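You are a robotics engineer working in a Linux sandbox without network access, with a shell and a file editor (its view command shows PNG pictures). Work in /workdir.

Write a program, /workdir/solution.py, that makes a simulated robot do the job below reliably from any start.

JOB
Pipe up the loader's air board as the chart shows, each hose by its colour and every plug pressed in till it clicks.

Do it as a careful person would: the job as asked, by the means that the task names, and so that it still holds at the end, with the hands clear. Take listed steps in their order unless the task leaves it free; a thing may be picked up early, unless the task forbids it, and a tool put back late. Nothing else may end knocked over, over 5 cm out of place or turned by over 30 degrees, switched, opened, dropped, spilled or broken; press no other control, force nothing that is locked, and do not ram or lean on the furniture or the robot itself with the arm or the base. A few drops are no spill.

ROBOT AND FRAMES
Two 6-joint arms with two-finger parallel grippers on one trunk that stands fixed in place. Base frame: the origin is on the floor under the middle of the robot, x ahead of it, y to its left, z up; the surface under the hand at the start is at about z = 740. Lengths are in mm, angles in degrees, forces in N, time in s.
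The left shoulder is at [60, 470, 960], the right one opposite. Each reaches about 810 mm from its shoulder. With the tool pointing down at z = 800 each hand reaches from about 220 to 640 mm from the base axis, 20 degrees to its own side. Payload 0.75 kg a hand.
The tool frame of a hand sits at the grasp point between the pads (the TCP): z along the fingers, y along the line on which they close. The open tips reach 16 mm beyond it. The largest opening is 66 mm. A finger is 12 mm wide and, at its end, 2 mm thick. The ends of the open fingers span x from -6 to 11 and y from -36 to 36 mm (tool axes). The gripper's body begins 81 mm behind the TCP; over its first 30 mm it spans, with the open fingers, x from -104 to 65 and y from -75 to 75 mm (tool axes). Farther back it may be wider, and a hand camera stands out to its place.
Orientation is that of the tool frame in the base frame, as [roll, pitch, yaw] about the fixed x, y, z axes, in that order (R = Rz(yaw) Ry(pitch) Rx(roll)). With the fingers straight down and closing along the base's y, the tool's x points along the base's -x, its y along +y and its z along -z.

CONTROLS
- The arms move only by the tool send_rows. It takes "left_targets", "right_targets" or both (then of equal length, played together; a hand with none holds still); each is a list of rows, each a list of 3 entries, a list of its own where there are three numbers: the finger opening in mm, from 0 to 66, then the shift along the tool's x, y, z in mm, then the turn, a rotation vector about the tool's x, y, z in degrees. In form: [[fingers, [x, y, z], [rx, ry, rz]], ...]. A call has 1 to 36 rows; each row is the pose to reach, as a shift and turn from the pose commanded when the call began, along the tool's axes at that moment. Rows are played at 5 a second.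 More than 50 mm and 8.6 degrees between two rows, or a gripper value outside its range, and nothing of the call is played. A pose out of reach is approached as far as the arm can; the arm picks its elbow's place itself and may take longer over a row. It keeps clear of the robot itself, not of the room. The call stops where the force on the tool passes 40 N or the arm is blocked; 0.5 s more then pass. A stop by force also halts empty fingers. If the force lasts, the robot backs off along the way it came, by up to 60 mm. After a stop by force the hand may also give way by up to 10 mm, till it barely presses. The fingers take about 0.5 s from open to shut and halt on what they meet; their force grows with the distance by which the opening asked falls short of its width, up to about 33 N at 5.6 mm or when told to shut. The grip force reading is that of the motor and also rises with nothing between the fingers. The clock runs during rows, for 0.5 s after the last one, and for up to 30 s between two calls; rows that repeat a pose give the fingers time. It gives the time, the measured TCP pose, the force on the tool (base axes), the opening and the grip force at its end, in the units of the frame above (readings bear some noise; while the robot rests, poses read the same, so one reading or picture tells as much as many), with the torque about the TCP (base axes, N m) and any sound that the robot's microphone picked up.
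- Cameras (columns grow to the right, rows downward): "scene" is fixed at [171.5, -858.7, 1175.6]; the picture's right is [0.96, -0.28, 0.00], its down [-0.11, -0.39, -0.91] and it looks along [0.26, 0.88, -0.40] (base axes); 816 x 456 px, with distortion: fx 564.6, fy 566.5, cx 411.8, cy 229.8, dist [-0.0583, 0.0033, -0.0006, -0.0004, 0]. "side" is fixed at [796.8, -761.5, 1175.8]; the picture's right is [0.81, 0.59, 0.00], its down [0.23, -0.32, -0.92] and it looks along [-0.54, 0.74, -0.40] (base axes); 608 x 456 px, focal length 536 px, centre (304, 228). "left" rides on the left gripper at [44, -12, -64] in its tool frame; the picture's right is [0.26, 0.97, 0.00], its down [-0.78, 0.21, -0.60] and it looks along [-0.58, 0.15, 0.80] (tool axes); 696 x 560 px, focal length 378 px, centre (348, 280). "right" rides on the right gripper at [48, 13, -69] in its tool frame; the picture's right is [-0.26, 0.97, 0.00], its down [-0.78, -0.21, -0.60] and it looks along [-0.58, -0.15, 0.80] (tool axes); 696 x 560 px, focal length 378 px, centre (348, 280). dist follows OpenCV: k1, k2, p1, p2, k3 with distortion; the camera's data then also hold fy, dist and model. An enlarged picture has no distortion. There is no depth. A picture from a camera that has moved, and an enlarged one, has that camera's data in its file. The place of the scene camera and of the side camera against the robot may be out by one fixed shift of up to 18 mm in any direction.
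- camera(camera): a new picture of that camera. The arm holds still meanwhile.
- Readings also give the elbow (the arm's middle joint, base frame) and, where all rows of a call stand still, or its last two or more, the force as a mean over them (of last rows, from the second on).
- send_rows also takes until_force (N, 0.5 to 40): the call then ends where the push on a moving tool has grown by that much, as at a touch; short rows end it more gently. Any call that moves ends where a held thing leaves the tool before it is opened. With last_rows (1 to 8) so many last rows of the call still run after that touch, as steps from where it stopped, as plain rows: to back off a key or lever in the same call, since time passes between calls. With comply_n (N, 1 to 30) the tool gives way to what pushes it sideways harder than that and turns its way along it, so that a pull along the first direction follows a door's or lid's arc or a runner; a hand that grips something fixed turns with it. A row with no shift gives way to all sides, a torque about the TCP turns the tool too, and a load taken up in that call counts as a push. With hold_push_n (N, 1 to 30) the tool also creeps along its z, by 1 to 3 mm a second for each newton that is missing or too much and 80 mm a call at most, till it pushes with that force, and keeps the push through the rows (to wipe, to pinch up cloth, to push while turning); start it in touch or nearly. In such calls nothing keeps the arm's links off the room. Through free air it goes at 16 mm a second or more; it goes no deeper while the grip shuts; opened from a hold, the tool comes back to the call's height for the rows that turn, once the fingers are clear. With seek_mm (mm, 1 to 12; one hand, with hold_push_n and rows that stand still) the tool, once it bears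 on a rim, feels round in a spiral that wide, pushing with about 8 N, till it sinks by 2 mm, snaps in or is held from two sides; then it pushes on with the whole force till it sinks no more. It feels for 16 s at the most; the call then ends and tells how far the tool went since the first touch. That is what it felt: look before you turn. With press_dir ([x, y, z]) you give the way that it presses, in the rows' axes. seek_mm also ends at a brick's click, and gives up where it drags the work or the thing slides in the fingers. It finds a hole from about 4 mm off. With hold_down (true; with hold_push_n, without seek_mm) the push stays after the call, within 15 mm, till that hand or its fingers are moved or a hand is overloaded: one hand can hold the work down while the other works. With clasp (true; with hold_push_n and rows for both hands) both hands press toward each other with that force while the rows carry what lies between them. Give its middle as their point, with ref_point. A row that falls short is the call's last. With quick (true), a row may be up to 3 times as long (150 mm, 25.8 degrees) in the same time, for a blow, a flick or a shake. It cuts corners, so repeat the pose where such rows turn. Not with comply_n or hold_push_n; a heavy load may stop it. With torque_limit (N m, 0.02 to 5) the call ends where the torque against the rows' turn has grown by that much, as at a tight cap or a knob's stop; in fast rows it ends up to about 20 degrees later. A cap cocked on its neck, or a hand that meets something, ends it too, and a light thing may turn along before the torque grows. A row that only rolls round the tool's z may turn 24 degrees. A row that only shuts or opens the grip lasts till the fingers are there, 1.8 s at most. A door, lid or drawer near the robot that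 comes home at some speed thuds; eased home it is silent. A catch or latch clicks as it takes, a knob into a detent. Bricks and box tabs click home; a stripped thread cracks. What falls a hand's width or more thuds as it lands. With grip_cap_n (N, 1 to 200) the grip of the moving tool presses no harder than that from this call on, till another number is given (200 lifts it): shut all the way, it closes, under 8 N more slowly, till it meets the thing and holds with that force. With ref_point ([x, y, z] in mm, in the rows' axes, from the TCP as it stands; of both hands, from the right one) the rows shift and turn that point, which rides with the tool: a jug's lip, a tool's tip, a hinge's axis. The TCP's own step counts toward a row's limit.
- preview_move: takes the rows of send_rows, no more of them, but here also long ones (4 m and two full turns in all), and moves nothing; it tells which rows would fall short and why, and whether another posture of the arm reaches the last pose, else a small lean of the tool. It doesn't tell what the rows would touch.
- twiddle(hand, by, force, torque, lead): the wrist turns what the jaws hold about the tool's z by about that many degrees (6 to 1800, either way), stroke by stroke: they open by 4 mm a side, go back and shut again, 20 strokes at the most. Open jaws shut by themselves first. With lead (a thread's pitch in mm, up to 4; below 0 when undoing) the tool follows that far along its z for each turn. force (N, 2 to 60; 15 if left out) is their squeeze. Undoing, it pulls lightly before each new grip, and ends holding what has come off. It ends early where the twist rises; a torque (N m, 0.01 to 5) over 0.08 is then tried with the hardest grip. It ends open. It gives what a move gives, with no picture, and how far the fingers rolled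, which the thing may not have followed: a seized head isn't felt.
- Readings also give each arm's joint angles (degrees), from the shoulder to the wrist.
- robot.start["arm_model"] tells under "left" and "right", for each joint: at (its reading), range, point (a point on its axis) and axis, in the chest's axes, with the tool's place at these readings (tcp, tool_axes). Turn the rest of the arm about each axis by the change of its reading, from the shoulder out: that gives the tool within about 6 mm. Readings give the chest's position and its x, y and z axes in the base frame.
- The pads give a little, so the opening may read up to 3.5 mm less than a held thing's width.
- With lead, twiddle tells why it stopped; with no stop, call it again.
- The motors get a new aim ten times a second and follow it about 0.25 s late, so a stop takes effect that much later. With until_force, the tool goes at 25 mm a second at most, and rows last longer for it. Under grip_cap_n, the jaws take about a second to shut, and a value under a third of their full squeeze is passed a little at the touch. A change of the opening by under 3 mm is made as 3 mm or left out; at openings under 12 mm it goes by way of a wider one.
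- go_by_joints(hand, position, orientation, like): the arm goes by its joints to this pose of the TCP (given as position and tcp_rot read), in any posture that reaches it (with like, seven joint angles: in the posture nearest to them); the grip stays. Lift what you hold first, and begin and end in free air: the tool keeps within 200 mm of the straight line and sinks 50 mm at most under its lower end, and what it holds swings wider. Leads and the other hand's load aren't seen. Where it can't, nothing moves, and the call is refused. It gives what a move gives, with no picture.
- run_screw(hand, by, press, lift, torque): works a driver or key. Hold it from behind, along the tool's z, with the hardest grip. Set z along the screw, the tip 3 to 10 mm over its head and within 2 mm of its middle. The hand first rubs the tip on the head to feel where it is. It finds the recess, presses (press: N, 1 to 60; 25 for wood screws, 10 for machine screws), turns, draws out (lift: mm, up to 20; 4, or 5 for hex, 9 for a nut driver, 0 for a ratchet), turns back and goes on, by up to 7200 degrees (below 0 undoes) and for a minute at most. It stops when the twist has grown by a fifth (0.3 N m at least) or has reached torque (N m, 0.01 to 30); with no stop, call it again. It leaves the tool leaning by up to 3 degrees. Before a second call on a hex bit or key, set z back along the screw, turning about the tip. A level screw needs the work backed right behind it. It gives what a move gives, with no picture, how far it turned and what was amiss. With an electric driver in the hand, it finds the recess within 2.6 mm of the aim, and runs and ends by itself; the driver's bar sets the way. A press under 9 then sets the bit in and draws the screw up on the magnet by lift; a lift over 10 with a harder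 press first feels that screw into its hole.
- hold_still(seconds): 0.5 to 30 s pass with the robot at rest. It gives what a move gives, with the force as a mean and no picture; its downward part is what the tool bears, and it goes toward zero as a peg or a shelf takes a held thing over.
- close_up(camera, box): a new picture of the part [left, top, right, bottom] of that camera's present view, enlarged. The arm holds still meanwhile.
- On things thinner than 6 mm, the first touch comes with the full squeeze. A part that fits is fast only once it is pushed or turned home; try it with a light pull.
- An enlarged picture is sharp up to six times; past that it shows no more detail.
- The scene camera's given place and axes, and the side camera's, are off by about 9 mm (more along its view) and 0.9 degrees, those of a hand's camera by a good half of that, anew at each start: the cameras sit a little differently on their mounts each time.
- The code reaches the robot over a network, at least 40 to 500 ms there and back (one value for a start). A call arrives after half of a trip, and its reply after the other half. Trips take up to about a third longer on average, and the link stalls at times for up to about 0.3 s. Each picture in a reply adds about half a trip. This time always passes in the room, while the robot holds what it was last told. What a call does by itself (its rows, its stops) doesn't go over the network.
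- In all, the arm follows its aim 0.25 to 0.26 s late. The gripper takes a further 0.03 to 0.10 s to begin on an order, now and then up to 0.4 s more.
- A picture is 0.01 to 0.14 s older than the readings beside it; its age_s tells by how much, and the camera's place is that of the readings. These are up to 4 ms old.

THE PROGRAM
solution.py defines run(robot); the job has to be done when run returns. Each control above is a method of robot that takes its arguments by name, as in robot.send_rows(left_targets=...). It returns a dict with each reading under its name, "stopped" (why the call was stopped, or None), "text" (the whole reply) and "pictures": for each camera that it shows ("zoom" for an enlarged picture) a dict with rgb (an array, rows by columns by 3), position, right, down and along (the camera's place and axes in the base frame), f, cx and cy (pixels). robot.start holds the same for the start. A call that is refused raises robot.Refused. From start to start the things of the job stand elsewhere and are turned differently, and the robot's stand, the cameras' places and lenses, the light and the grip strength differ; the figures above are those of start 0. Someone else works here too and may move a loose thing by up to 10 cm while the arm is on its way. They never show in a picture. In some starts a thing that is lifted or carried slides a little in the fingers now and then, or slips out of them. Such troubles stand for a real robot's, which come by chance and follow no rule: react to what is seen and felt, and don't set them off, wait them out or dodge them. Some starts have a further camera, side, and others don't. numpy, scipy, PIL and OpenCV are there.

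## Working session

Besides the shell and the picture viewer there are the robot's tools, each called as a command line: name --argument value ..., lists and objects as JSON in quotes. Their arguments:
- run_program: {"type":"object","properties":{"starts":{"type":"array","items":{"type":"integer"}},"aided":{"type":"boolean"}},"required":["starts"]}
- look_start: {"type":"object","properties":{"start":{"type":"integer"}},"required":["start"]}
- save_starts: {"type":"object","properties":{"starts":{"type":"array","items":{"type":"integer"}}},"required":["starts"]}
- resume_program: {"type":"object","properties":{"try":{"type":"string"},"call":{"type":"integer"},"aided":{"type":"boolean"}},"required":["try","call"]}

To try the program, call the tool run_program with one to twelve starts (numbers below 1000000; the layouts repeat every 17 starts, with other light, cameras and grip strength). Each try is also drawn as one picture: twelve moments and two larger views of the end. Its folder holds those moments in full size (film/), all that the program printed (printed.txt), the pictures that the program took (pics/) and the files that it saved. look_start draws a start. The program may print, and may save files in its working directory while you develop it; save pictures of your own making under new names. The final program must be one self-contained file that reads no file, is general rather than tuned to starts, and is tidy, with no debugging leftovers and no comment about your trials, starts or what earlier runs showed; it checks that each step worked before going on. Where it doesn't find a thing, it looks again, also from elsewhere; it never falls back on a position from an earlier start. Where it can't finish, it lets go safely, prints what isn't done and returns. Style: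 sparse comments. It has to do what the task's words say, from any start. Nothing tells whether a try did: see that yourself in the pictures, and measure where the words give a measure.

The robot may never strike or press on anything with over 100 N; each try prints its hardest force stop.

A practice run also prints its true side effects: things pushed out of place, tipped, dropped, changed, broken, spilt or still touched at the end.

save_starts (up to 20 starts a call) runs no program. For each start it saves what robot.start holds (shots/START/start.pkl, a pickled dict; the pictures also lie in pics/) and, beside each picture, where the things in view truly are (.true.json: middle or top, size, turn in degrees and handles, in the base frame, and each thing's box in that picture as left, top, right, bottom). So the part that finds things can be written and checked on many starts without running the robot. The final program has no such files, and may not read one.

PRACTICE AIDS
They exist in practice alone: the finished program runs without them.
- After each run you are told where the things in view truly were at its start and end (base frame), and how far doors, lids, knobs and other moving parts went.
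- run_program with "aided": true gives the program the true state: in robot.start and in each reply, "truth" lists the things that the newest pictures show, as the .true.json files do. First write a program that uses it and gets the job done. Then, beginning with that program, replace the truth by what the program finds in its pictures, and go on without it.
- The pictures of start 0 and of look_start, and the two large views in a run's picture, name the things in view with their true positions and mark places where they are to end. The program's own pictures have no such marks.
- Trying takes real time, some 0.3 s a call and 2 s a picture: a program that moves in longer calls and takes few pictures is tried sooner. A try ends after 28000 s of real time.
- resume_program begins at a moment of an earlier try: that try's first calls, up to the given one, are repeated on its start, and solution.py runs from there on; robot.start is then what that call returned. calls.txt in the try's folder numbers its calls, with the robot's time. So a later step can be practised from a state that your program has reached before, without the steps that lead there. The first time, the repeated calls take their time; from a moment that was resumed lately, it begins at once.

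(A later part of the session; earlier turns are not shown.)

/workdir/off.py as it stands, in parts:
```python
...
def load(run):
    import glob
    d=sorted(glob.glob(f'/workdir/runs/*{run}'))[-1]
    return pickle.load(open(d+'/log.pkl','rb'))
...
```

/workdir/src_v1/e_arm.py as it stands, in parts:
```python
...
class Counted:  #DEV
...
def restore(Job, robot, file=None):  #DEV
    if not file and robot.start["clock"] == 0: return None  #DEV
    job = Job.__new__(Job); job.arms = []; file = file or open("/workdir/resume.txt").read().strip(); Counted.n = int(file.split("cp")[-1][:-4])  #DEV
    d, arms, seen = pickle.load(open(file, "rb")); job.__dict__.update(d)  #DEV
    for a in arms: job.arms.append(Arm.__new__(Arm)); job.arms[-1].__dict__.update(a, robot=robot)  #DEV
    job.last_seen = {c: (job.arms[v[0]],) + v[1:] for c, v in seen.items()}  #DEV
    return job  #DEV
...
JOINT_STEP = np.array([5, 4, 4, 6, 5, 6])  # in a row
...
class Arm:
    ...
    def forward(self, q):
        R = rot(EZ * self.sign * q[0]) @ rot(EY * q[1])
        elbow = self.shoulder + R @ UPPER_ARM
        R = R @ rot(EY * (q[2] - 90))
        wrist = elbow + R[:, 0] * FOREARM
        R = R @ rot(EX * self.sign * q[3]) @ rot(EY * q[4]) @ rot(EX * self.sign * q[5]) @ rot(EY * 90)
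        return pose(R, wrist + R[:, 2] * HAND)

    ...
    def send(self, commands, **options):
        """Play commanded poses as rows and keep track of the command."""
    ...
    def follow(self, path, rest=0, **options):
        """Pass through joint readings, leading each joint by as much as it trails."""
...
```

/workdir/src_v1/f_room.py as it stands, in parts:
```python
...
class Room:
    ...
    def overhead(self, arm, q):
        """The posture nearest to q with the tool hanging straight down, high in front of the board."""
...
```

```bash
cd /workdir && cat src/f_room.py src/g_eyes.py src/h_plan.py
```

```text
from e_arm import *  #DEV

HAND_BOXES = np.array([[(-27, -75, -112), (28, 75, -81)], [(28, -26, -88), (62, 26, -56)],
                       [(-104, -25, -125), (-27, 25, -84)], [(-115, -25, -135), (-27, 25, -110)],
                       [(-42, -42, -240), (42, 42, -112)]], float)
CHART_X = 130
PARKED = np.array([-10, -12, 100, 0, 90, 0.0])
PLATFORM = np.array([[(-500, -900, 0), (185, 900, 838)]], float)  # in the robot's frame


def aim(azimuth, tilt, flipped=False):
    """Tool axes, tilted from straight down toward the azimuth; flipped puts the camera on top."""
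    return rot(EZ * azimuth) @ rot(EY * (180 - tilt)) @ rot(EZ * 180 * flipped)


def grasp_pose(plug, slant, closing):
    """The tool pose that holds a plug slant degrees off the fingers, its stem on the camera's side."""
    y = unit(closing - plug.axis * (closing @ plug.axis))
    R = np.array([np.cross(y, plug.axis), y, plug.axis]).T @ rot(EY * -slant)
    T = pose(R, plug.centre - plug.axis * 2 - R @ GRIP_POINT)
    lowest = carry(T, [(x, y, 16) for x in (-2.5, 7.5) for y in (-OPEN / 2 - 2, OPEN / 2 + 2)])[:, 2].min()
    return shifted(T, EZ * max(0, TABLE + 0.5 - lowest))


def upright_pose(held, azimuth, tip):
    """The tool pose that stands a held plug on its tip at a point."""
    R = aim(azimuth, 0) @ turn_onto(held.axis, EZ)
    return pose(R, tip - R @ held.tip)


def backed_off(T, by):
    return shifted(T, -T[:3, 2] * by)


def box_corners(boxes):
    return np.array([(x, y, z) for xs, ys, zs in boxes.transpose(0, 2, 1) for x in xs for y in ys for z in zs])


@lru_cache(None)
def hand_shape(opening):
    """The hand as boxes, and its outermost corners."""
    solids = finger_solids(opening)
    parts = solids[1::2]
    for wedge in solids[::2]:
        cuts = np.linspace(wedge[:4], wedge[4:], 15)[[0, 1, 2, 4, 7, 10, 14]]
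        parts += [np.r_[a, b] for a, b in zip(cuts, cuts[1:])]
    return (np.r_[HAND_BOXES, [(p.min(0), p.max(0)) for p in parts]],
            np.concatenate(solids + [box_corners(HAND_BOXES)]))


def hand_distance(T, opening, points):
    local = carry(inv(T), np.reshape(points, (-1, 3)))
    local = local[(np.abs(local - [-25, 0, -110]) < [125, 110, 165]).all(1)]
    return box_distance(local, hand_shape(opening)[0]).min(initial=35)


def board_points():
    points = [(x, y, high[2]) for low, high in SOLIDS
              for x in np.linspace(low[0], high[0], 4) for y in np.linspace(low[1], high[1], int(high[1] - low[1]) // 8 + 2)]
    return np.r_[points, [EY * y + rot(EZ * a) @ EX * 10 for y in PORT_Y for a in range(0, 360, 60)]]


BOARD_POINTS = board_points()


def seated_plug(colour, port):
    return Plug(colour, port_top(port) + EZ * HALF, -EZ)


def hose_curve(a, b):
    """The rough course of a hose between two plugs."""
    t = np.linspace(0, 1, 30)[:, None]
    ends = [plug.centre - plug.axis * 22 for plug in (a, b)]
    for bow in range(40, 220, 10):
        curve = ((1 - t) ** 2 * ((1 + 2 * t) * ends[0] - 3 * t * bow * a.axis)
                 + t ** 2 * ((3 - 2 * t) * ends[1] - 3 * (1 - t) * bow * b.axis))
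        if norm(np.diff(curve, axis=0), axis=1).sum() > HOSE:
            break
    return curve


class Room:
    """What stands in the hands' way, and moves that keep clear of it."""

    def __init__(self, robot):
        self.arms = [Arm(robot, "left"), Arm(robot, "right")]
        self.seated = {}  # port: colour

    def free_ports(self, colour):
        return [port for port in CHART[colour] if port not in self.seated]

    def open_colours(self):
        return [colour for colour in CHART if self.free_ports(colour)]

    def anchor(self, colour):
        """The end of a hose that is already home, if any."""
        return next((seated_plug(colour, port) for port in CHART[colour] if port in self.seated), None)

    def arches(self):
        curves = [hose_curve(*(seated_plug(colour, port) for port in ports))
                  for colour, ports in CHART.items() if not self.free_ports(colour)]
        return np.reshape(curves, (-1, 3))

    def clearance(self, arm, T, opening, gripping=None):
        """The hand's distance from all that is rigid; the fingertips may come down to the table."""
        own = hand_shape(opening)[1]
        corners = carry(T, own)
        plugs = [port_top(port) + EZ * z for port in self.seated if port != gripping for z in (7, 17, 27, 37)]
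        return min(hand_distance(T, opening, BOARD_POINTS), hand_distance(T, opening, plugs) - RADIUS,
                   (corners[:, 2] - TABLE + 8 * (own[:, 2] > 0)).min(), CHART_X - corners[:, 0].max(),
                   box_distance(carry(inv(arm.base), corners), PLATFORM).min())

    def overhead(self, arm, q):
        """The posture nearest to q with the tool hanging straight down, high in front of the board."""
        y = np.clip(arm.model(q)[1, 3], -400, 400)
        for _ in range(30):
            found = [p for turn in (0, 90) for p in arm.postures(pose(aim(turn, 0), [-170, y, 200])) if p[4] > 0]
            if found:
                high = found[0]
                R = arm.model(high)[:3, :3].T @ arm.model(q)[:3, :3]
                roll = high[5] + arm.sign * rotvec(turn_onto(R[:, 2], EZ) @ R)[2]
                high[5] = np.clip(q[3] + q[5] + (roll - q[3] - q[5] + 180) % 360 - 180, -168, 168)
                return high
            y -= 25 * arm.sign
        raise Failed("there is no room above the table")

    def travel(self, arm, q):
        """Take the empty hand to a posture, by way of the height if need be."""
        if q is not PARKED:
            self.park(next(other for other in self.arms if other is not arm))
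        opening = round(arm.grip)
        hoses = np.reshape([port_top(port) + EZ * z for port in self.seated for z in (60, 90, 120)], (-1, 3))
        hoses = np.r_[hoses, self.arches()]

        def room(p):
            T = arm.model(p)
            return np.array([self.clearance(arm, T, opening), hand_distance(T, opening, hoses)])

        def clear(route):
            return all((room(p) >= needed).all() for a, b in zip([arm.q] + route, route)
                       for p in np.linspace(a, b, int(np.abs((b - a) / [3, 3, 3, 8, 6, 12]).max()) + 3)[1:-1])

        needed = np.min([room(arm.q) - 3, room(q) - 3, [25, 15]], 0)
        up, over = self.overhead(arm, arm.q), self.overhead(arm, q)
        for route in [q], [up, q], [over, q], [up, over, q]:
            if clear(route):
                return arm.swing(*route)
        needed[1] = -np.inf
        if not clear(route):
            raise Failed("there is no clear way for the hand")
        arm.swing(*route)

    def park(self, arm):
        if np.abs(arm.q - PARKED).max() > 5:
            self.travel(arm, PARKED)

    def face(self, arm, point, distance, azimuth, tilt, flipped=False):
        """Point the hand's camera at a place, about as asked.  False if it cannot be done."""
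        sight = arm.mount[:3, 3] + arm.mount[:3, :3] @ unit(np.array([0, -0.28, 1])) * distance
        choices = []
        for turn in range(-60, 61, 10):
            for lean in (0, -10, 10, 20):
                R = aim(azimuth + turn, tilt + lean, flipped)
                T = pose(R, point - R @ sight)
                choices += [(abs(turn) + 2 * abs(lean) + strain(q) + 0.04 * norm(q - arm.q), q) for q in arm.postures(T, 4)]
        for _, q in sorted(choices, key=lambda choice: choice[0]):
            if self.clearance(arm, arm.model(q), WIDE) > 20 and hand_distance(arm.model(q), WIDE, self.arches()) > 10:
                self.travel(arm, q)
                arm.fingers(WIDE)
                return True
        return False


def strain(q):
    """How awkward a posture is: the wrist or the elbow nearly straight, the forearm rolled far."""
    return 0.05 * max(0, 20 - abs(q[4])) ** 2 + 0.06 * max(0, 70 - q[2]) ** 2 + 0.3 * max(0, abs(q[3]) - 100)
from f_room import *  #DEV


TABLE_EDGE = 215  # in the robot's frame


class Eyes(Room):
    """Finds the board and the plugs."""

    def lock_on(self, arm, least, off_by):
        """Find the board in a new picture, however far off the arm's model still is."""
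        view = arm.view_of(arm.picture())
        fits = [track_board(view, T, 6) for T in board_guesses(view, least, off_by) + [view.T] * bool(arm.fixes)]
        T, info, met = max(fits, key=lambda fit: fit[2], default=(view.T, None, 0))
        dbg("   lock", view.n, [int(f[2] * 100) for f in fits], gap(view.T, T))  #DEV
        if met < 0.45:
            return False
        if not arm.fixes:
            turn = rot(EZ * rotvec(T[:3, :3] @ view.T[:3, :3].T)[2])
            arm.base = pose(turn, (T[:3, 3] - turn @ view.eye) * [1, 1, 0]) @ arm.base
        arm.learn(view, T, info)
        return True

    def calibrate(self, arm):
        side = -arm.sign
        pictures = []
        for x, y in ((-130, 380), (-150, 260), (-110, 150)):
            self.face(arm, np.array([x, side * y, TABLE]), 340, 0, 35, True)
            pictures.append(arm.picture())
        arm.gain = BENCH_COLOUR / np.median([p["rgb"][120:280, 150:550] for p in pictures], (0, 1, 2))
        arm.find_mount(pictures)
        for x, y in ((0, 80), (0, 0), (-60, 160), (60, 100), (0, 260)):
            if self.face(arm, np.array([x, side * y, 0]), 300, 0, 40, True) and self.lock_on(arm, 5, 250):
                break
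        else:
            raise Failed("the air board is not found")
        for y, distance, azimuth, tilt, flipped in ((190, 230, 20, 50, True), (40, 210, -30, 60, True),
                                                    (170, 260, 0, 5, False), (30, 200, -25, 30, False),
                                                    (200, 200, 25, 35, False), (170, 180, -35, 45, False)):
            if self.face(arm, EY * side * y, distance, side * azimuth, tilt, flipped):
                self.lock_on(arm, 3, 40)
        dbg("calibrated", arm.side, len(arm.fixes), arm.gain * 100, arm.errors)  #DEV

    def survey(self, arm, spots):
        """Plugs that lie on the table, each with a measure of how badly it is buried."""
        buried, uncovered = {}, set()
        for x, y in spots:
            if not self.face(arm, np.array([x, -arm.sign * y, TABLE]), 320, 0, 28, True):
                continue
            view = arm.look()
            for colour in self.open_colours():
                found = [p for p in find_plugs(view, colour) if p.centre[0] < -50 and p.centre[2] < TABLE + 45
                         and carry(inv(arm.base), p.centre)[0] > TABLE_EDGE]
                buried.update({plug: 500 * crowding(view, plug) for plug in found})
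                if len(found) == 2:
                    labels = cv2.connectedComponents(colour_mask(view, colour))[1].astype(np.float32)
                    necks = view.project(np.array([p.centre - p.axis * 28 for p in found]))
                    a, b = sample(cv2.dilate(labels, np.ones((5, 5))), necks, cv2.INTER_NEAREST)
                    if a == b > 0:
                        uncovered.add(colour)
        return {plug: buried[plug] + 150 * (plug.colour not in uncovered) for plug in distinct(buried)}

    def search(self, arm, colour, near):
        """Look for loose ends around a place, from ever more sides; yields what each view adds."""
        views = [(near, 170, 0, 35, False), (near, 190, 35 * arm.sign, 25, False), (near, 260, 0, 40, True)]
        views += [(np.array([x, near[1] + y, -30]), 260, 0, 35 * flipped, flipped)
                  for flipped, x in ((False, -40), (True, 30), (True, -150)) for y in (-110, 0, 110)]
        for where in views:
            if self.face(arm, *where):
                found = [p for p in find_plugs(arm.look(), colour) if norm(p.centre - near) < HOSE and p.centre[0] < 110]
                dbg("   found", found)  #DEV
                yield [plug for plug in found if not self.is_home(plug)]

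    def is_home(self, plug):
        return any(norm((plug.centre - port_top(port) - EZ * HALF) / [30, 16, 20]) < 1 for port in self.seated)

    def sight(self, arm, plug, doubt):
        """Find a plug anew that is believed to be within doubt mm of a place."""
        view = arm.look()
        seen = fit_plug(view, plug, doubt, 2.5 * doubt, doubt + 1)
        if seen.score < 0.7:
            wider = [fit_plug(view, plug, 3 * doubt, 25, reach) for reach in (6, 12)]
            wider += [p for p in find_plugs(view, plug.colour) if norm(p.centre - plug.centre) < 8 * doubt]
            seen = max([seen] + wider, key=lambda p: p.score + 0.05 * (p is seen))
        view.plugs = [(seen.colour, seen.centre, seen.axis, seen.score)]  #DEV
        dbg("   sight", view.n, seen, seen.carried(inv(arm.tool)))  #DEV
        if seen.score < 0.45 or not share(view, colour_mask(view, plug.colour, 0.55), seen, (0, 5, 10), (-4, 0, 4)) > 0.5:
            raise Failed(f"the {plug.colour} plug is not where it was")
        return seen, view

    def in_hand(self, arm, held):
        """Where the held plug now sits in the tool's frame."""
        if not 12.3 < arm.opening < 15:
            raise Failed(f"the {held.colour} plug is not held")
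        return self.sight(arm, held.carried(arm.tool), 2.5)[0].carried(inv(arm.tool))
from g_eyes import *  #DEV

STANDOFF = 50
SLANTS = {55: 0, 48: 10, 63: 14, 40: 45, 72: 60}  # and what each costs
Plan = namedtuple("Plan", "cost arm plug slant grasp start port azimuth")


def nearest_posture(arm, T, q):
    return min(arm.postures(T, 3), key=lambda p: norm(p - q), default=None)


def as_held(slant, colour=None):
    axis = rot(EY * slant) @ EZ
    return Plug(colour, GRIP_POINT + 2 * axis, axis)


class Planner(Eyes):
    """Chooses a plug, an arm, a grip and a way to the port."""

    def grasps(self, arm, plug):
        """Yields cost, slant, tool pose and the posture from which the hand goes in."""
        hoses, anchor = self.arches(), self.anchor(plug.colour)
        if anchor:
            hoses = np.r_[hoses, hose_curve(plug, anchor)[4:]]
        for slant, cost in SLANTS.items():
            for spin in range(0, 360, 6):
                T = grasp_pose(plug, slant, rot(plug.axis * spin) @ across(plug.axis)[0])
                raised = norm(carry(T, as_held(slant).centre) - plug.centre)
                before = backed_off(T, STANDOFF)
                if T[2, 2] > -0.1 or raised > 2.5:
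                    continue
                for q in arm.postures(T, 6):
                    start = nearest_posture(arm, before, q)
                    room = min(self.clearance(arm, X, OPEN) for X in (T, backed_off(T, STANDOFF / 2), before))
                    if room > 3 and start is not None and np.abs(start - q).max() < 100:
                        brush = max(0, 10 - min(hand_distance(X, OPEN, hoses) for X in (T, before)))
                        yield cost + 15 * raised + 5 * max(0, 8 - room) + 3 * brush + strain(q), slant, T, start

    def stances(self, arm, held, port):
        """Cost and azimuth of each way to stand a held plug in a port."""
        found, arches = [], self.arches()
        for azimuth in range(-70, 71, 5):
            T = upright_pose(held, azimuth, port_top(port) - EZ * STEM)
            postures = arm.postures(T, 8)
            if postures and arm.postures(shifted(T, EZ * 35), 5):
                room = min(self.clearance(arm, X, OPEN) for X in (T, backed_off(T, 25)))
                if room > 2:
                    brush = max(0, 5 - hand_distance(T, OPEN, arches))
                    found.append((min(map(strain, postures)) + 5 * max(0, 9 - room) + brush + 0.25 * abs(azimuth), azimuth))
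        return found

    def short_route(self, arm, q, held, port, azimuth):
        """Postures that take the second end of a hose to its port without stretching it; None if there is none."""
        start, anchor = arm.model(q), self.anchor(held.colour)
        plug = held.carried(start)
        lift = max(15, (20 if plug.centre[0] < -28 else 50) - min(plug.tip[2], plug.centre[2] - 15))
        goal = upright_pose(held, azimuth, port_top(port) + [-35, 0, 25])
        for away, up in ((0, 0), (40, 20), (70, 50)):
            route = [q]
            for T in shifted(start, EZ * lift), shifted(start, [-away, 0, lift + up]), shifted(goal, [-away, 0, up]), goal:
                route.append(nearest_posture(arm, T, route[-1]))
                if route[-1] is None:
                    return None
            poses = [arm.model(p) for a, b in zip(route[1:], route[2:])
                     for p in np.linspace(a, b, int(np.abs((b - a) / [2, 2, 2, 8, 5, 10]).max()) + 1)]
            points = np.concatenate([carry(T, [held.tip, held.centre]) for T in poses])
            if (points[:, 2].min() > 8 and norm(points - anchor.centre, axis=1).max() < 0.85 * HOSE
                    and all(self.clearance(arm, T, 14) > 6 for T in poses)):
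                return route[1:] if away else route[1::3]
        return None

    def plan(self, plugs):
        """The best plan for any of these plugs, which come with a cost of their own; None if there is none."""
        stances = lru_cache(None)(lambda arm, slant, port: self.stances(arm, as_held(slant), port))
        plans = []
        for plug, own in plugs.items():
            ports = self.free_ports(plug.colour)
            mate = next((p for p in plugs if p.colour == plug.colour and p is not plug), None)
            for arm in self.arms:
                for grip_cost, slant, T, start in self.grasps(arm, plug):
                    grip_cost += sum(60 + 60 * (norm(gap(T, X)[3:]) < 10) for X in self.missed if norm(gap(T, X)[:3]) < 30)
                    for port in ports:
                        for cost, azimuth in stances(arm, slant, port):
                            R = aim(azimuth, slant)
                            if len(ports) == 1:
                                cost += 0.3 * norm(rotvec(R.T @ T[:3, :3]))
                            elif mate:
                                # The other end hangs beside the hand; it should come down in front of the board.
                                side = R[:, 1] * np.sign((mate.centre - plug.centre) @ T[:3, 1])
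                                onward = sum(PORTS[p] - PORTS[port] for p in ports)
                                cost += 150 * max(0, side[0] + 0.6) + 40 * (side[1] * onward < 0)
                            else:
                                cost += 150
                            plans.append(Plan(own + grip_cost + cost, arm, plug, slant, T, start, port, azimuth))
        tested = set()
        for plan in sorted(plans, key=lambda plan: plan.cost):
            if not self.anchor(plan.plug.colour):
                return plan
            kind = id(plan.start), plan.azimuth // 30
            if kind not in tested and len(tested) < 80:
                tested.add(kind)
                q = nearest_posture(plan.arm, plan.grasp, plan.start)
                if self.short_route(plan.arm, q, as_held(plan.slant, plan.plug.colour), plan.port, plan.azimuth):
                    return plan
        return None
```

```bash
cd /workdir && cat src/i_job.py; cat build.py sm.sh off.py
```

```text
from h_plan import *  #DEV

PUSHES = (3, 6, 9, 14, 19, 23, 26, 29, 32)


class Job(Planner):
    def __init__(self, robot):
        super().__init__(robot)
        self.missed = []  # grips that came to nothing
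        self.last_seen = {}  # colour: the arm that had the hose, and where a loose end should be

    def pick(self, plan):
        """Grip the plug; returns how it sits in the tool's frame."""
        arm, T = plan.arm, plan.grasp
        arm.fingers(OPEN)
        self.travel(arm, plan.start)
        plug, view = self.sight(arm, plan.plug, 5)
        if norm(plug.centre - plan.plug.centre) > 20 or angle(plug.axis, plan.plug.axis) > 40:
            raise Failed(f"the {plug.colour} plug has moved")
        if plug.lying and crowding(view, plug) > 0.02:
            arm.fingers(NARROW)
        for back, step, within in ((20, 7, 2), (0, 3, 1)):
            T = grasp_pose(plug, plan.slant, T[:3, 1])
            if self.clearance(arm, T, arm.grip) < 0:
                raise Failed(f"there is no room to grip the {plug.colour} plug")
            arm.line(backed_off(T, back), step, within)
            plug, _ = self.sight(arm, plug, 3)
        T = grasp_pose(plug, plan.slant, T[:3, 1])
        miss = carry(T, GRIP_POINT) - carry(arm.tool, GRIP_POINT)
        if 1.8 < norm(miss) < 12:
            arm.line(shifted(arm.tool, miss), 2, 1.2)
        arm.fingers(0)
        return self.in_hand(arm, plug.carried(inv(arm.tool)))

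    def bring(self, arm, held, port, azimuth):
        """Stand the held plug upright just in front of its port."""
        if self.anchor(held.colour):
            route = self.short_route(arm, arm.q, held, port, azimuth)
            if route is None:
                raise Failed(f"there is no way to port {port}")
            arm.line(arm.model(route[0]), 12, 10)
            return arm.swing(*route[1:])
        postures = arm.postures(upright_pose(held, azimuth, port_top(port) + [-70, 0, 110]))
        if not postures:
            raise Failed(f"there is no way to port {port}")
        q = min(postures, key=strain)
        arm.line(shifted(arm.tool, EZ * 90), 12, 10)
        arm.swing(self.overhead(arm, arm.q), self.overhead(arm, q), q)
        arm.line(upright_pose(held, azimuth, port_top(port) + [-30, 0, 25]), 12, 10)

    def enter(self, arm, held, port):
        """Lower the stem into the bore by sight, never reversing the shoulder."""
        stuck = 0
        for _ in range(14):
            held = self.in_hand(arm, held)
            tip = carry(arm.tool, held.tip) - port_top(port)
            dbg("   tip", tip, arm.force)  #DEV
            if tip[2] < -1.2 and norm(tip[:2]) < 2.5:
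                return held
            stuck += tip[2] < 0.5
            if stuck > 3:
                break
            drop = min(6, tip[2] - 2) if tip[2] > 3 else 0.5 if norm(tip[:2]) > 0.8 else 3.5
            arm.line(shifted(arm.tool, [-tip[0], -tip[1], -drop]), 1.5)
        return None

    def push_home(self, arm, held, port):
        """Press ever harder, keeping the sleeve over the bore.  True once the plug is home."""
        level = arm.tool
        for force in PUSHES:
            height = max(HALF, carry(arm.tool, held.centre)[2] - 2)
            T = shifted(level, port_top(port) + EZ * height - carry(level, held.centre))
            reply = arm.press(T, held.centre, [force - 3, force - 1.5] + [force] * 3)
            dbg("   press", force, carry(arm.tool, held.centre) - port_top(port), arm.force)  #DEV
            clicked = any(sound in str(reply.get("heard")) for sound in ("snap", "click"))
            if clicked or reply["stopped"] or norm((carry(arm.tool, held.centre) - port_top(port))[:2]) > 3:
                break
        if not reply["stopped"]:
            arm.press(arm.tool, held.centre, np.linspace(force, 0, 6)[1:])
        if clicked and carry(arm.tool, held.centre)[2] < HALF + 2.5:
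            return True
        return norm(carry(arm.tool, self.in_hand(arm, held).centre) - port_top(port) - EZ * HALF) < 1.5

    def insert(self, arm, held, port, azimuth):
        for _ in range(4):
            held = self.in_hand(arm, held)
            stances = self.stances(arm, held, port)
            if not stances:
                raise Failed(f"the {held.colour} plug has slid in the fingers")
            azimuth = min(stances, key=lambda stance: stance[0] + 3 * abs(stance[1] - azimuth))[1]
            arm.line(upright_pose(held, azimuth, port_top(port) + EZ * 12), 6)
            entered = self.enter(arm, held, port)
            if entered and self.push_home(arm, entered, port):
                self.seated[port] = held.colour
                return
            dbg("!! retry insertion")  #DEV
            arm.line(shifted(arm.tool, EZ * 28), 4)
        raise Failed(f"the {held.colour} plug does not click into port {port}")

    def let_go(self, arm):
        arm.fingers(OPEN)
        arm.line(backed_off(arm.tool, STANDOFF), 8, 15)

    def put_down(self, arm):
        """Set whatever the hand holds on the table in front of the board, and draw back."""
        if arm.grip == 0 and arm.opening > 3 and arm.tool[2, 3] > TABLE + 55:
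            with suppress(Failed):
                arm.line(shifted(arm.tool, EZ * max(0, 60 - arm.tool[2, 3])), 5, 10)
                arm.line(shifted(arm.tool, EX * (-110 - arm.tool[0, 3])), 12, 10)
                T = arm.tool
                while T[2, 3] > TABLE + 48 and self.clearance(arm, T, OPEN) > 8:
                    T = shifted(T, -EZ * 3)
                arm.line(T, 10, 10)
        if arm.grip != WIDE:
            with suppress(Failed):
                self.let_go(arm)

    def fit(self, plan):
        """Take one plug to its port and press it home."""
        arm, colour = plan.arm, plan.plug.colour
        dbg("PLAN", arm.side, plan.plug, "cost %d slant %d port %s az %d" % (plan.cost, plan.slant, plan.port, plan.azimuth), plan.grasp[:3, 2] * 100, plan.start)  #DEV
        self.missed.append(plan.grasp)
        held = self.pick(plan)
        self.last_seen[colour] = arm, port_top(plan.port) + [-70, 55 * np.sign(plan.azimuth), -25]
        self.bring(arm, held, plan.port, plan.azimuth)
        self.insert(arm, held, plan.port, plan.azimuth)
        self.missed.clear()
        self.let_go(arm)
        dbg("SEATED", plan.port)  #DEV

    def next_plan(self):
        """Go on with a hose that has been begun, else take a new one from the table."""
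        for colour, (arm, near) in self.last_seen.items():
            if self.free_ports(colour):
                for plugs in self.search(arm, colour, near):
                    plan = self.plan(dict.fromkeys(plugs, 0))
                    if plan:
                        return plan
        plugs = {}
        for spots in ([(-170, 400), (-170, 220), (-170, 40)], [(-230, -60), (-120, 120), (-230, 300), (-120, 500)]):
            for arm in self.arms:
                if len(spots) == 3 and all(PORTS[CHART[colour][0]] * arm.sign > 0 for colour in self.open_colours()):
                    continue
                plugs.update(self.survey(arm, spots))
                plugs = {plug: plugs[plug] for plug in distinct(plugs)}
                dbg("SURVEY", arm.side, [(p, int(c)) for p, c in plugs.items()])  #DEV
                plan = self.plan(plugs)
                if plan and plan.cost < 140:
                    return plan
            if plan:
                return plan
        return None

    def pipe_up(self):
        for arm in self.arms:
            if not arm.fixes:  #DEV
                self.calibrate(arm)
        setbacks = 0
        while self.open_colours() and setbacks < 6:
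            try:
                checkpoint(self)  #DEV
                plan = self.next_plan()
                if plan is None:
                    break
                self.fit(plan)
            except Failed as trouble:
                print(f"Setback: {trouble}.")
                dbg("!! FAILED", trouble)  #DEV
                setbacks += 1
                for arm in self.arms:
                    if np.abs(arm.q - PARKED).max() > 5:
                        self.put_down(arm)
        for arm in self.arms:
            self.park(arm)


def run(robot):
    robot = Counted(robot)  #DEV
    job = restore(Job, robot) or Job(robot)
    try:
        job.pipe_up()
        print("open:", job.open_colours())
    finally:  #DEV
        save_log()  #DEV
import sys,glob,re
final='final' in sys.argv
parts=[]
files=sorted(glob.glob('/workdir/src/[a-w]_*.py'))+[a for a in sys.argv[1:] if a.endswith('.py')]
for f in files:
    L=[l for l in open(f) if not (re.match(r'from \w+ import \*',l) or (final and l.rstrip().endswith('#DEV')))]
    parts.append(''.join(L).strip('\n'))
s='\n\n\n'.join(parts)+'\n'
s=re.sub(r'\n{4,}','\n\n\n',s)
compile(s,'solution.py','exec')
open('/workdir/solution.py','w').write(s); print(len(s.splitlines()),'lines')
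for r in /workdir/runs/$1*; do echo "== $r"; grep '^PLAN\|^!!\|^SEATED\|found\|stopped' $r/dbg.txt | sed 's/(the readings.*one.}//; s/{.stopped.: .stopped//; s/  */ /g' | cut -c1-150; done
import sys,os,pickle,types
os.chdir('/workdir/tmp')
exec(open('/workdir/solution.py').read())
sys.path.insert(0,'/workdir')
from mont import mont
def fake(start=9):
    r=types.SimpleNamespace(start=pickle.load(open(f'/workdir/shots/{start%17}/start.pkl','rb')),Refused=KeyError); return Job(r)
def load(run):
    import glob
    d=sorted(glob.glob(f'/workdir/runs/*{run}'))[-1]
    return pickle.load(open(d+'/log.pkl','rb'))
def getview(L,n):
    side,jpg,f,c,gain,op,mount,q,d=L[n]
    v=View(dict(rgb=cv2.imdecode(jpg,1),f=f,cx=c[0]+.5,cy=c[1]+.5),d['T'],gain); v.__dict__.update(d)
    v.tool=v.T@inv(mount); v.q=q; v.side=side; v.opening=op
    for solid in finger_solids(op): v.fill(v.free,carry(v.tool,solid),0)
    v.free=cv2.erode(v.free,np.ones((int(v.f/50),)*2)); return v
def draw(v,plugs=None,dots=True):
    im=np.clip(v.rgb[...,::-1],0,255).astype(np.uint8).copy()
    if plugs is None: plugs=[Plug(*p) for p in getattr(v,'plugs',[])]
    if dots:
        for p in getattr(v,'dots',[]): cv2.circle(im,tuple((p*8).astype(int)),8,(0,255,0),-1,16,3)
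    for pl in plugs:
        for p in v.project(sleeve_outline(pl,v.eye)[0]): cv2.circle(im,tuple((p*8).astype(int)),9,(255,0,255),-1,16,3)
        t=v.project(pl.tip).astype(int); cv2.circle(im,tuple(t),3,(255,255,0),-1)
    if v.T[2,1]>0.2: im=im[::-1,::-1].copy()
    for i,pl in enumerate(plugs): cv2.putText(im,'%s %.2f'%(pl.colour,pl.score),(500,25+22*i),0,.7,(255,255,0),2)
    return im
def show(run,ns,cols=3,scale=.7,**k):
    L=load(run); mont([draw(getview(L,n),**k) for n in ns],cols,'/workdir/tmp/a.png',scale,[str(n) for n in ns])
if __name__=='__main__':
    ns=[int(a) for a in sys.argv[2:]]; show(sys.argv[1],ns,min(len(ns),4 if len(ns)>6 else 3),.5 if len(ns)>6 else .65)
```

```bash
cd /workdir && ls runs | tail -4; for r in runs/018_*; do grep 'swing\|!!' $r/dbg.txt | python3 -c "
import sys,re
import numpy as np
last={}
for l in sys.stdin:
    if '!!' in l: print(l.strip()); continue
    side=l.split()[1]; a=re.findall(r'\[([^\]]*)\]',l); q=np.array(a[0].split(),float); e=np.array(a[1].split(),float)
    if side in last and last[side][4]*q[4]<0: print(side,last[side].round().astype(int),q.round().astype(int),np.abs(e).max())
    last[side]=q+e
"; done; grep -n -B4 -A3 'change_posture' runs/018_start1/dbg.txt | cut -c1-400
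```

```text
017_start1
017_start9
018_start1
018_start9
right [ 52  18 109 -64  54 -70] [ 45  19 124  30 -26 158] 0.6
right [ 45  19 124  30 -26 157] [34 24 74 -3 77 32] 1.1
right [ 47  24 100 -43  52  95] [ 24  14 130 -47 -12  35] 0.5
right [ 23  14 130 -46 -12  35] [-10 -12 100   0  90   0] 0.4
left [46 20 75  4 86  7] [ 39  13 116  -1  -4   5] 0.8
left [ 39  13 116  -2  -3   5] [44 16 82  3 83  6] 1.0
right [ 19  -6 110   0  75 -22] [ 42  11 132 111 -25 -79] 1.7
right [ 51  33 102  95 -41 -63] [47 18 79  0 83 44] 0.6
left [36  7 94  3 80 -2] [ 24   6 132 -33 -23  28] 1.3
left [ 24   6 131 -33 -22  29] [33  4 98  3 79 -3] 0.8
left [ 51  22 112 -50  36  95] [ 32  29 134  -6 -41 -13] 0.8
left [ 50  38  93  85 -22 -66] [52 33 55  3 94 27] 0.5
right [ 35   3 100   0  76  -8] [ 21   2 130 -72 -18  58] 0.8
right [ 21   2 130 -72 -18  58] [ 51  18 120 -58  31  97] 1.0
right [ 51  18 119 -58  31  96] [ 55  32 127  65 -49 -43] 1.1
right [ 58  44  80 108 -48 -76] [54 35 50  0 94 51] 95.6
!! change_posture
right [ 58  43  71  83  -2 -44] [  10  -37  142  -13   48 -156] 0.9
right [40  9 92  0 79 18] [ 40   7 130  46 -25 -35] 0.4
right [ 40   7 130  46 -25 -36] [ 55  23 111 -53  36  94] 0.6
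left [ 51  17 112 -62  54 -70] [ 42  18 124  33 -23 156] 0.4
left [ 42  18 124  33 -22 156] [32 24 73  2 79 28] 0.4
left [ 46  24  99 -39  55  93] [ 21  14 130 -43 -11  33] 0.6
left [ 21  14 129 -43 -11  33] [-10 -12 100   0  90   0] 1.1
left [ 23  -3 106   5  77 -21] [  6   0 133 -77 -26  56] 0.7
left [  6   1 133 -76 -26  56] [ 18  -4 108   5  77 -25] 1.1
left [ 42  12 130 -63  27  97] [ 49  31 129  76 -50 -43] 0.3
left [ 49  33 103  95 -39 -62] [45 18 78  5 84 41] 1.2
left [  64    9   99  -24   65 -109] [ 23  13 144  64 -15 139] 0.6
left [ 23  14 143  63 -14 140] [ 15  -5 109   5  77 168] 0.9
left [36  7 94  4 80 -7] [ 24   5 128 -54 -13  45] 0.7
left [ 24   5 128 -54 -14  45] [32  4 99  5 79 -8] 0.9
left [ 54  45  35   5 102  10] [ 54  32  89  75 -14 -68] 0.9
left [ 54  33  89  76 -14 -69] [ 64  51  58 -28  50  57] 0.3
!! FAILED the yellow plug is not where it was
!! FAILED the yellow plug is not where it was
right [ 20  -4 107   2  77  30] [ 64  46  90 103 -49  -8] 0.9
right [ 41  24 116  86 -30 -54] [  30  -29  139  -17   48 -138] 0.8
right [44 16 82  2 84  6] [ 37  10 119 -13  -2  14] 0.2
!! retry insertion
right [ 37  10 119 -13  -2  14] [ 58  32  97 -46  43  93] 1.6
right [ 57  31  98 -44  43  91] [ 51  32 124  41 -37 -41] 1.9
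!! FAILED there is no clear way for the hand
right [  53   47   70  137  -17 -124] [  30  -29  139  -17   48 -138] 1.6
right [48 23 70  2 88 30] [ 52  18 113  73 -29 -52] 0.7
right [ 52  18 113  73 -29 -52] [ 60  37  86 -42  49  90] 0.3
502-   follow 698.1 7 [ 1 -1  1  1 -1  1] [ 20  94 -67 -21 -16 -39] [-0.3  2.3 -5.1]
503-SEATED 2
504-checkpoint 393
505-   swing right [54.4 35.3 50.5 -0.2 93.5 51.1] [  3.3   7.3  20.3  83.4 -95.  -95.6]
506:!! change_posture
507-   swing right [  10.5  -36.8  141.9  -12.6   48.4 -156. ] [-0.5 -0.9  0.5  0.   0.4  0. ]
508-   look 111 right met 0.64 [ 0.2  0.1 -0.4 -0.  -0.   0. ]
509-   swing right [  49.5  -19.   129.5  -26.3   52.7 -120.2] [-0.3  0.4  0.6  0.2  0.2  0.2]
```

```bash
cd /workdir && grep -n -B3 -A1 go_by runs/018_start1/calls.txt | cut -c1-300; python3 -c "
import pickle
s=pickle.load(open('shots/0/start.pkl','rb')); print(s['arm_model']['right']['range'], s['arm_model']['left']['range'])"
```

```text
392-392 695.7 s send_rows
393-393 698.1 s send_rows
394-394 701.3 s send_rows
395:395 703.9 s go_by_joints
396-396 711.7 s send_rows
[[-175.0, 175.0], [-104.0, 70.0], [0.0, 0.0], [2.0, 178.0], [-175.0, 175.0], [-105.0, 126.0], [-175.0, 175.0]] [[-175.0, 175.0], [-104.0, 70.0], [0.0, 0.0], [2.0, 178.0], [-175.0, 175.0], [-105.0, 126.0], [-175.0, 175.0]]
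```

```bash
cd /workdir && cat > src/x_cross.py <<'EOF'
def run(robot):
    robot = Counted(robot)
    job = restore(Job, robot)
    arm = job.arms[1]
    real = robot.r.send_rows
    class Spy:
        start, Refused = robot.start, robot.Refused
        def send_rows(self, **kw):
            p = robot.r.preview_move(**kw)
            print("PREVIEW", {k: v for k, v in p.items() if k != "pictures"})
            r = real(**kw)
            print("N", len(kw["right_targets"]), r["text"])
            return r
        def __getattr__(self, k): return getattr(robot.r, k)
    arm.robot = Spy()
    q0 = arm.q.copy()
    q = np.array([54.4, 35.3, 50.5, -0.2, 93.5, 51.1])
    q = job.overhead(arm, arm.q)
    def sw(q):
        count = int(np.abs((q - arm.q) / JOINT_STEP).max()) + 2
        ease = (1 - np.cos(np.linspace(0, np.pi, count + 1)[1:, None])) / 2
        arm.follow(arm.q + (q - arm.q) * ease, 1)
        print("AT", arm.q, arm.q - q)
    sw(q)
    print("still")
    arm.send([arm.command] * 3); print(arm.q)
    arm.command = arm.forward(arm.q + arm.slack.mean(0))
    p = arm.q.copy(); p[4] = 15
    sw(p)
    sw(q)
EOF
python3 build.py src/x_cross.py; echo /workdir/runs/018_start1/cp393.pkl > resume.txt
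```

```text
1356 lines
```

resume_program --try "018_start1" --call 393

```text
start 1: the program ran to its end; ended at 709 s after 8 calls; force stops 0; side effects: none; picture: runs/019_start1/film.png
truly, at the start (base frame, mm): blue air hose middle [301.0, 120.0, 744.0]; blue hose plug middle [394.0, 172.0, 747.0], turned -88.0 degrees; blue hose plug middle [397.0, 76.0, 747.0], turned -88.0 degrees; black air hose middle [331.0, 286.0, 744.0]; black hose plug middle [431.0, 322.0, 747.0], turned -97.0 degrees; black hose plug middle [419.0, 227.0, 747.0], turned -97.0 degrees; red air hose middle [314.0, -162.0, 744.0]; red hose plug middle [418.0, -144.0, 747.0], turned -107.0 degrees; red hose plug middle [390.0, -236.0, 747.0], turned -107.0 degrees; green air hose middle [278.0, -358.0, 744.0]; green hose plug middle [383.0, -351.0, 747.0], turned -113.0 degrees; green hose plug middle [346.0, -439.0, 747.0], turned -113.0 degrees; yellow air hose middle [307.0, -14.0, 744.0]; yellow hose plug middle [411.0, 10.0, 747.0], turned -104.0 degrees; yellow hose plug middle [387.0, -84.0, 747.0], turned -104.0 degrees
truly, at the end (base frame, mm): blue air hose middle [538.0, 128.0, 891.0]; blue hose plug middle [535.0, 40.0, 804.0], turned 63.0 degrees; blue hose plug middle [535.0, 220.0, 804.0], turned 39.0 degrees; black air hose middle [536.0, 60.0, 896.0]; black hose plug middle [534.0, -5.0, 804.0], turned 48.0 degrees; black hose plug middle [535.0, 125.0, 804.0], turned 51.0 degrees; red air hose middle [536.0, -151.0, 886.0]; red hose plug middle [535.0, -254.0, 804.0], turned 124.0 degrees; red hose plug middle [535.0, -50.0, 804.0], turned 108.0 degrees; green air hose middle [278.0, -358.0, 744.0]; green hose plug middle [383.0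, -351.0, 747.0], turned -113.0 degrees; green hose plug middle [346.0, -439.0, 747.0], turned -113.0 degrees; yellow air hose middle [542.0, -232.0, 889.0]; yellow hose plug middle [535.0, -329.0, 804.0], turned 142.0 degrees; yellow hose plug middle [535.0, -140.0, 804.0], turned 108.0 degrees; hose chart middle [772.0, 26.0, 873.0], turned -95.0 degrees
1]
left_opening: 27.5
left_gripper_force: 0.1
left_joint angles: [-11.6, -13.5, 0.0, 100.6, 1.2, 89.8, -2.0]
left_elbow: [47.9, 468.1, 1266.0]
right_position: [442.0, 123.7, 944.6]
right_tcp_rot: [124.7, 46.7, 172.9]
right_wrist_force: [1.3, 4.7, -5.9]
right_mean force: [0.72, 3.89, -5.62]
right_moment: [-0.04, -0.15, -0.33]
right_opening: 28.5
right_gripper_force: 0.0
right_joint angles: [57.6, 42.5, 0.0, 70.8, 81.7, -1.4, -43.5]
right_elbow: [191.8, -262.0, 1141.0]
right joints allow a turn about the tool's z of: [310.0, -210.0]
chest position: [-0.2, 0.1, 959.9]
chest axes: [[1.0, 0.0, 0.0], [0.0, 1.0, 0.0], [0.0, 0.0, 1.0]]
[ 57.6  42.5  70.8  81.8  -1.4 -43.4]
PREVIEW {'stopped': None, 'text': 'every row is in reach', 'every row is in reach': ''}
N 6 clock: 704.1
left_position: [353.0, 526.1, 1081.0]
left_tcp_rot: [-178.9, 3.1, -170.4]
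left_wrist_force: [0.1, 0.0, -0.3]
left_moment: [-0.01, 0.04, 0.04]
left_opening: 27.5
left_gripper_force: 0.1
left_joint angles: [-11.6, -13.5, 0.0, 100.6, 1.2, 89.8, -2.0]
left_elbow: [47.9, 468.1, 1266.0]
right_position: [389.5, 145.2, 941.3]
right_tcp_rot: [122.8, 40.0, -173.4]
right_wrist_force: [0.5, 3.9, -7.0]
right_moment: [-0.01, -0.1, -0.37]
right_opening: 28.5
right_gripper_force: 0.1
right_joint angles: [57.6, 42.3, 0.0, 70.9, 81.3, 15.1, -43.0]
right_elbow: [192.1, -261.9, 1142.0]
right joints allow a turn about the tool's z of: [220.0, -130.0]
chest position: [-0.2, 0.1, 959.9]
chest axes: [[1.0, 0.0, 0.0], [0.0, 1.0, 0.0], [0.0, 0.0, 1.0]]
AT [ 57.6  42.2  70.9  81.3  15.2 -43. ] [-0.  -0.2  0.1 -0.4  0.2  0.4]
PREVIEW {'stopped': None, 'text': 'every row is in reach', 'every row is in reach': ''}
N 23 clock: 709.3
left_position: [353.0, 526.1, 1081.0]
left_tcp_rot: [-178.9, 3.1, -170.4]
left_wrist_force: [-0.1, -0.3, -1.0]
left_moment: [0.01, 0.02, 0.03]
left_opening: 27.5
left_gripper_force: 0.1
left_joint angles: [-11.6, -13.5, 0.0, 100.6, 1.2, 89.8, -2.0]
left_elbow: [47.9, 468.1, 1266.0]
right_position: [366.6, -46.8, 1009.8]
right_tcp_rot: [178.4, 1.9, -177.7]
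right_wrist_force: [-1.7, -2.9, -8.4]
right_moment: [0.33, -0.15, 0.05]
right_opening: 28.5
right_gripper_force: 0.1
right_joint angles: [54.3, 33.7, 0.0, 50.0, -0.5, 93.9, 51.8]
right_elbow: [186.0, -295.0, 1175.9]
right joints allow a turn about the tool's z of: [120.0, -220.0]
chest position: [-0.2, 0.1, 959.9]
chest axes: [[1.0, 0.0, 0.0], [0.0, 1.0, 0.0], [0.0, 0.0, 1.0]]
AT [54.2 33.7 50.  -0.5 93.9 51.9] [-0.1 -1.6 -0.5 -0.3  0.4  0.8]
```

```bash
cd /workdir && head -c 2200 runs/019_start1/printed.txt | grep -v '^left\|^chest'
```

```text
PREVIEW {'stopped': None, 'text': 'every row is in reach', 'every row is in reach': ''}
N 31 clock: 701.1
right_position: [442.1, 123.0, 943.6]
right_tcp_rot: [124.9, 46.7, 173.0]
right_wrist_force: [0.4, 4.2, -5.3]
right_moment: [-0.07, -0.15, -0.28]
right_opening: 28.5
right_gripper_force: 0.1
right_joint angles: [57.6, 42.5, 0.0, 70.9, 81.7, -1.5, -43.5]
right_elbow: [191.8, -262.0, 1141.0]
right hand out of reach, approached as far as the arm can: row 12 (row 12: the arm can't take that pose from this posture; short by 5.0 mm and 1.0 degrees)
right joints allow a turn about the tool's z of: [310.0, -210.0]
AT [ 57.6  42.4  70.9  81.7  -1.4 -43.5] [  3.2   7.2  20.4  82.  -94.9 -94.6]
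still
PREVIEW {'stopped': None, 'text': 'every row is in reach', 'every row is in reach': ''}
N 3 clock: 702.4
right_position: [442.0, 123.7, 944.6]
right_tcp_rot: [124.7, 46.7, 172.9]
right_wrist_force: [1.3, 4.7, -5.9]
right_mean force: [0.72, 3.89, -5.62]
right_moment: [-0.04, -0.15, -0.33]
right_opening: 28.5
right_gripper_force: 0.0
right_joint angles: [57.6, 42.5, 0.0, 70.8, 81.7, -1.4, -43.5]
right_elbow: [191.8, -262.0, 1141.0]
right joints allow a turn about the tool's z of: [310.0, -210.0]
[ 57.6  42.5  70.8  81.8  -1.4 -43.4]
PREVIEW {'stopped': None, 'text': 'every row is in reach', 'every row is in reach': ''}
N 6 clock: 704.1
```

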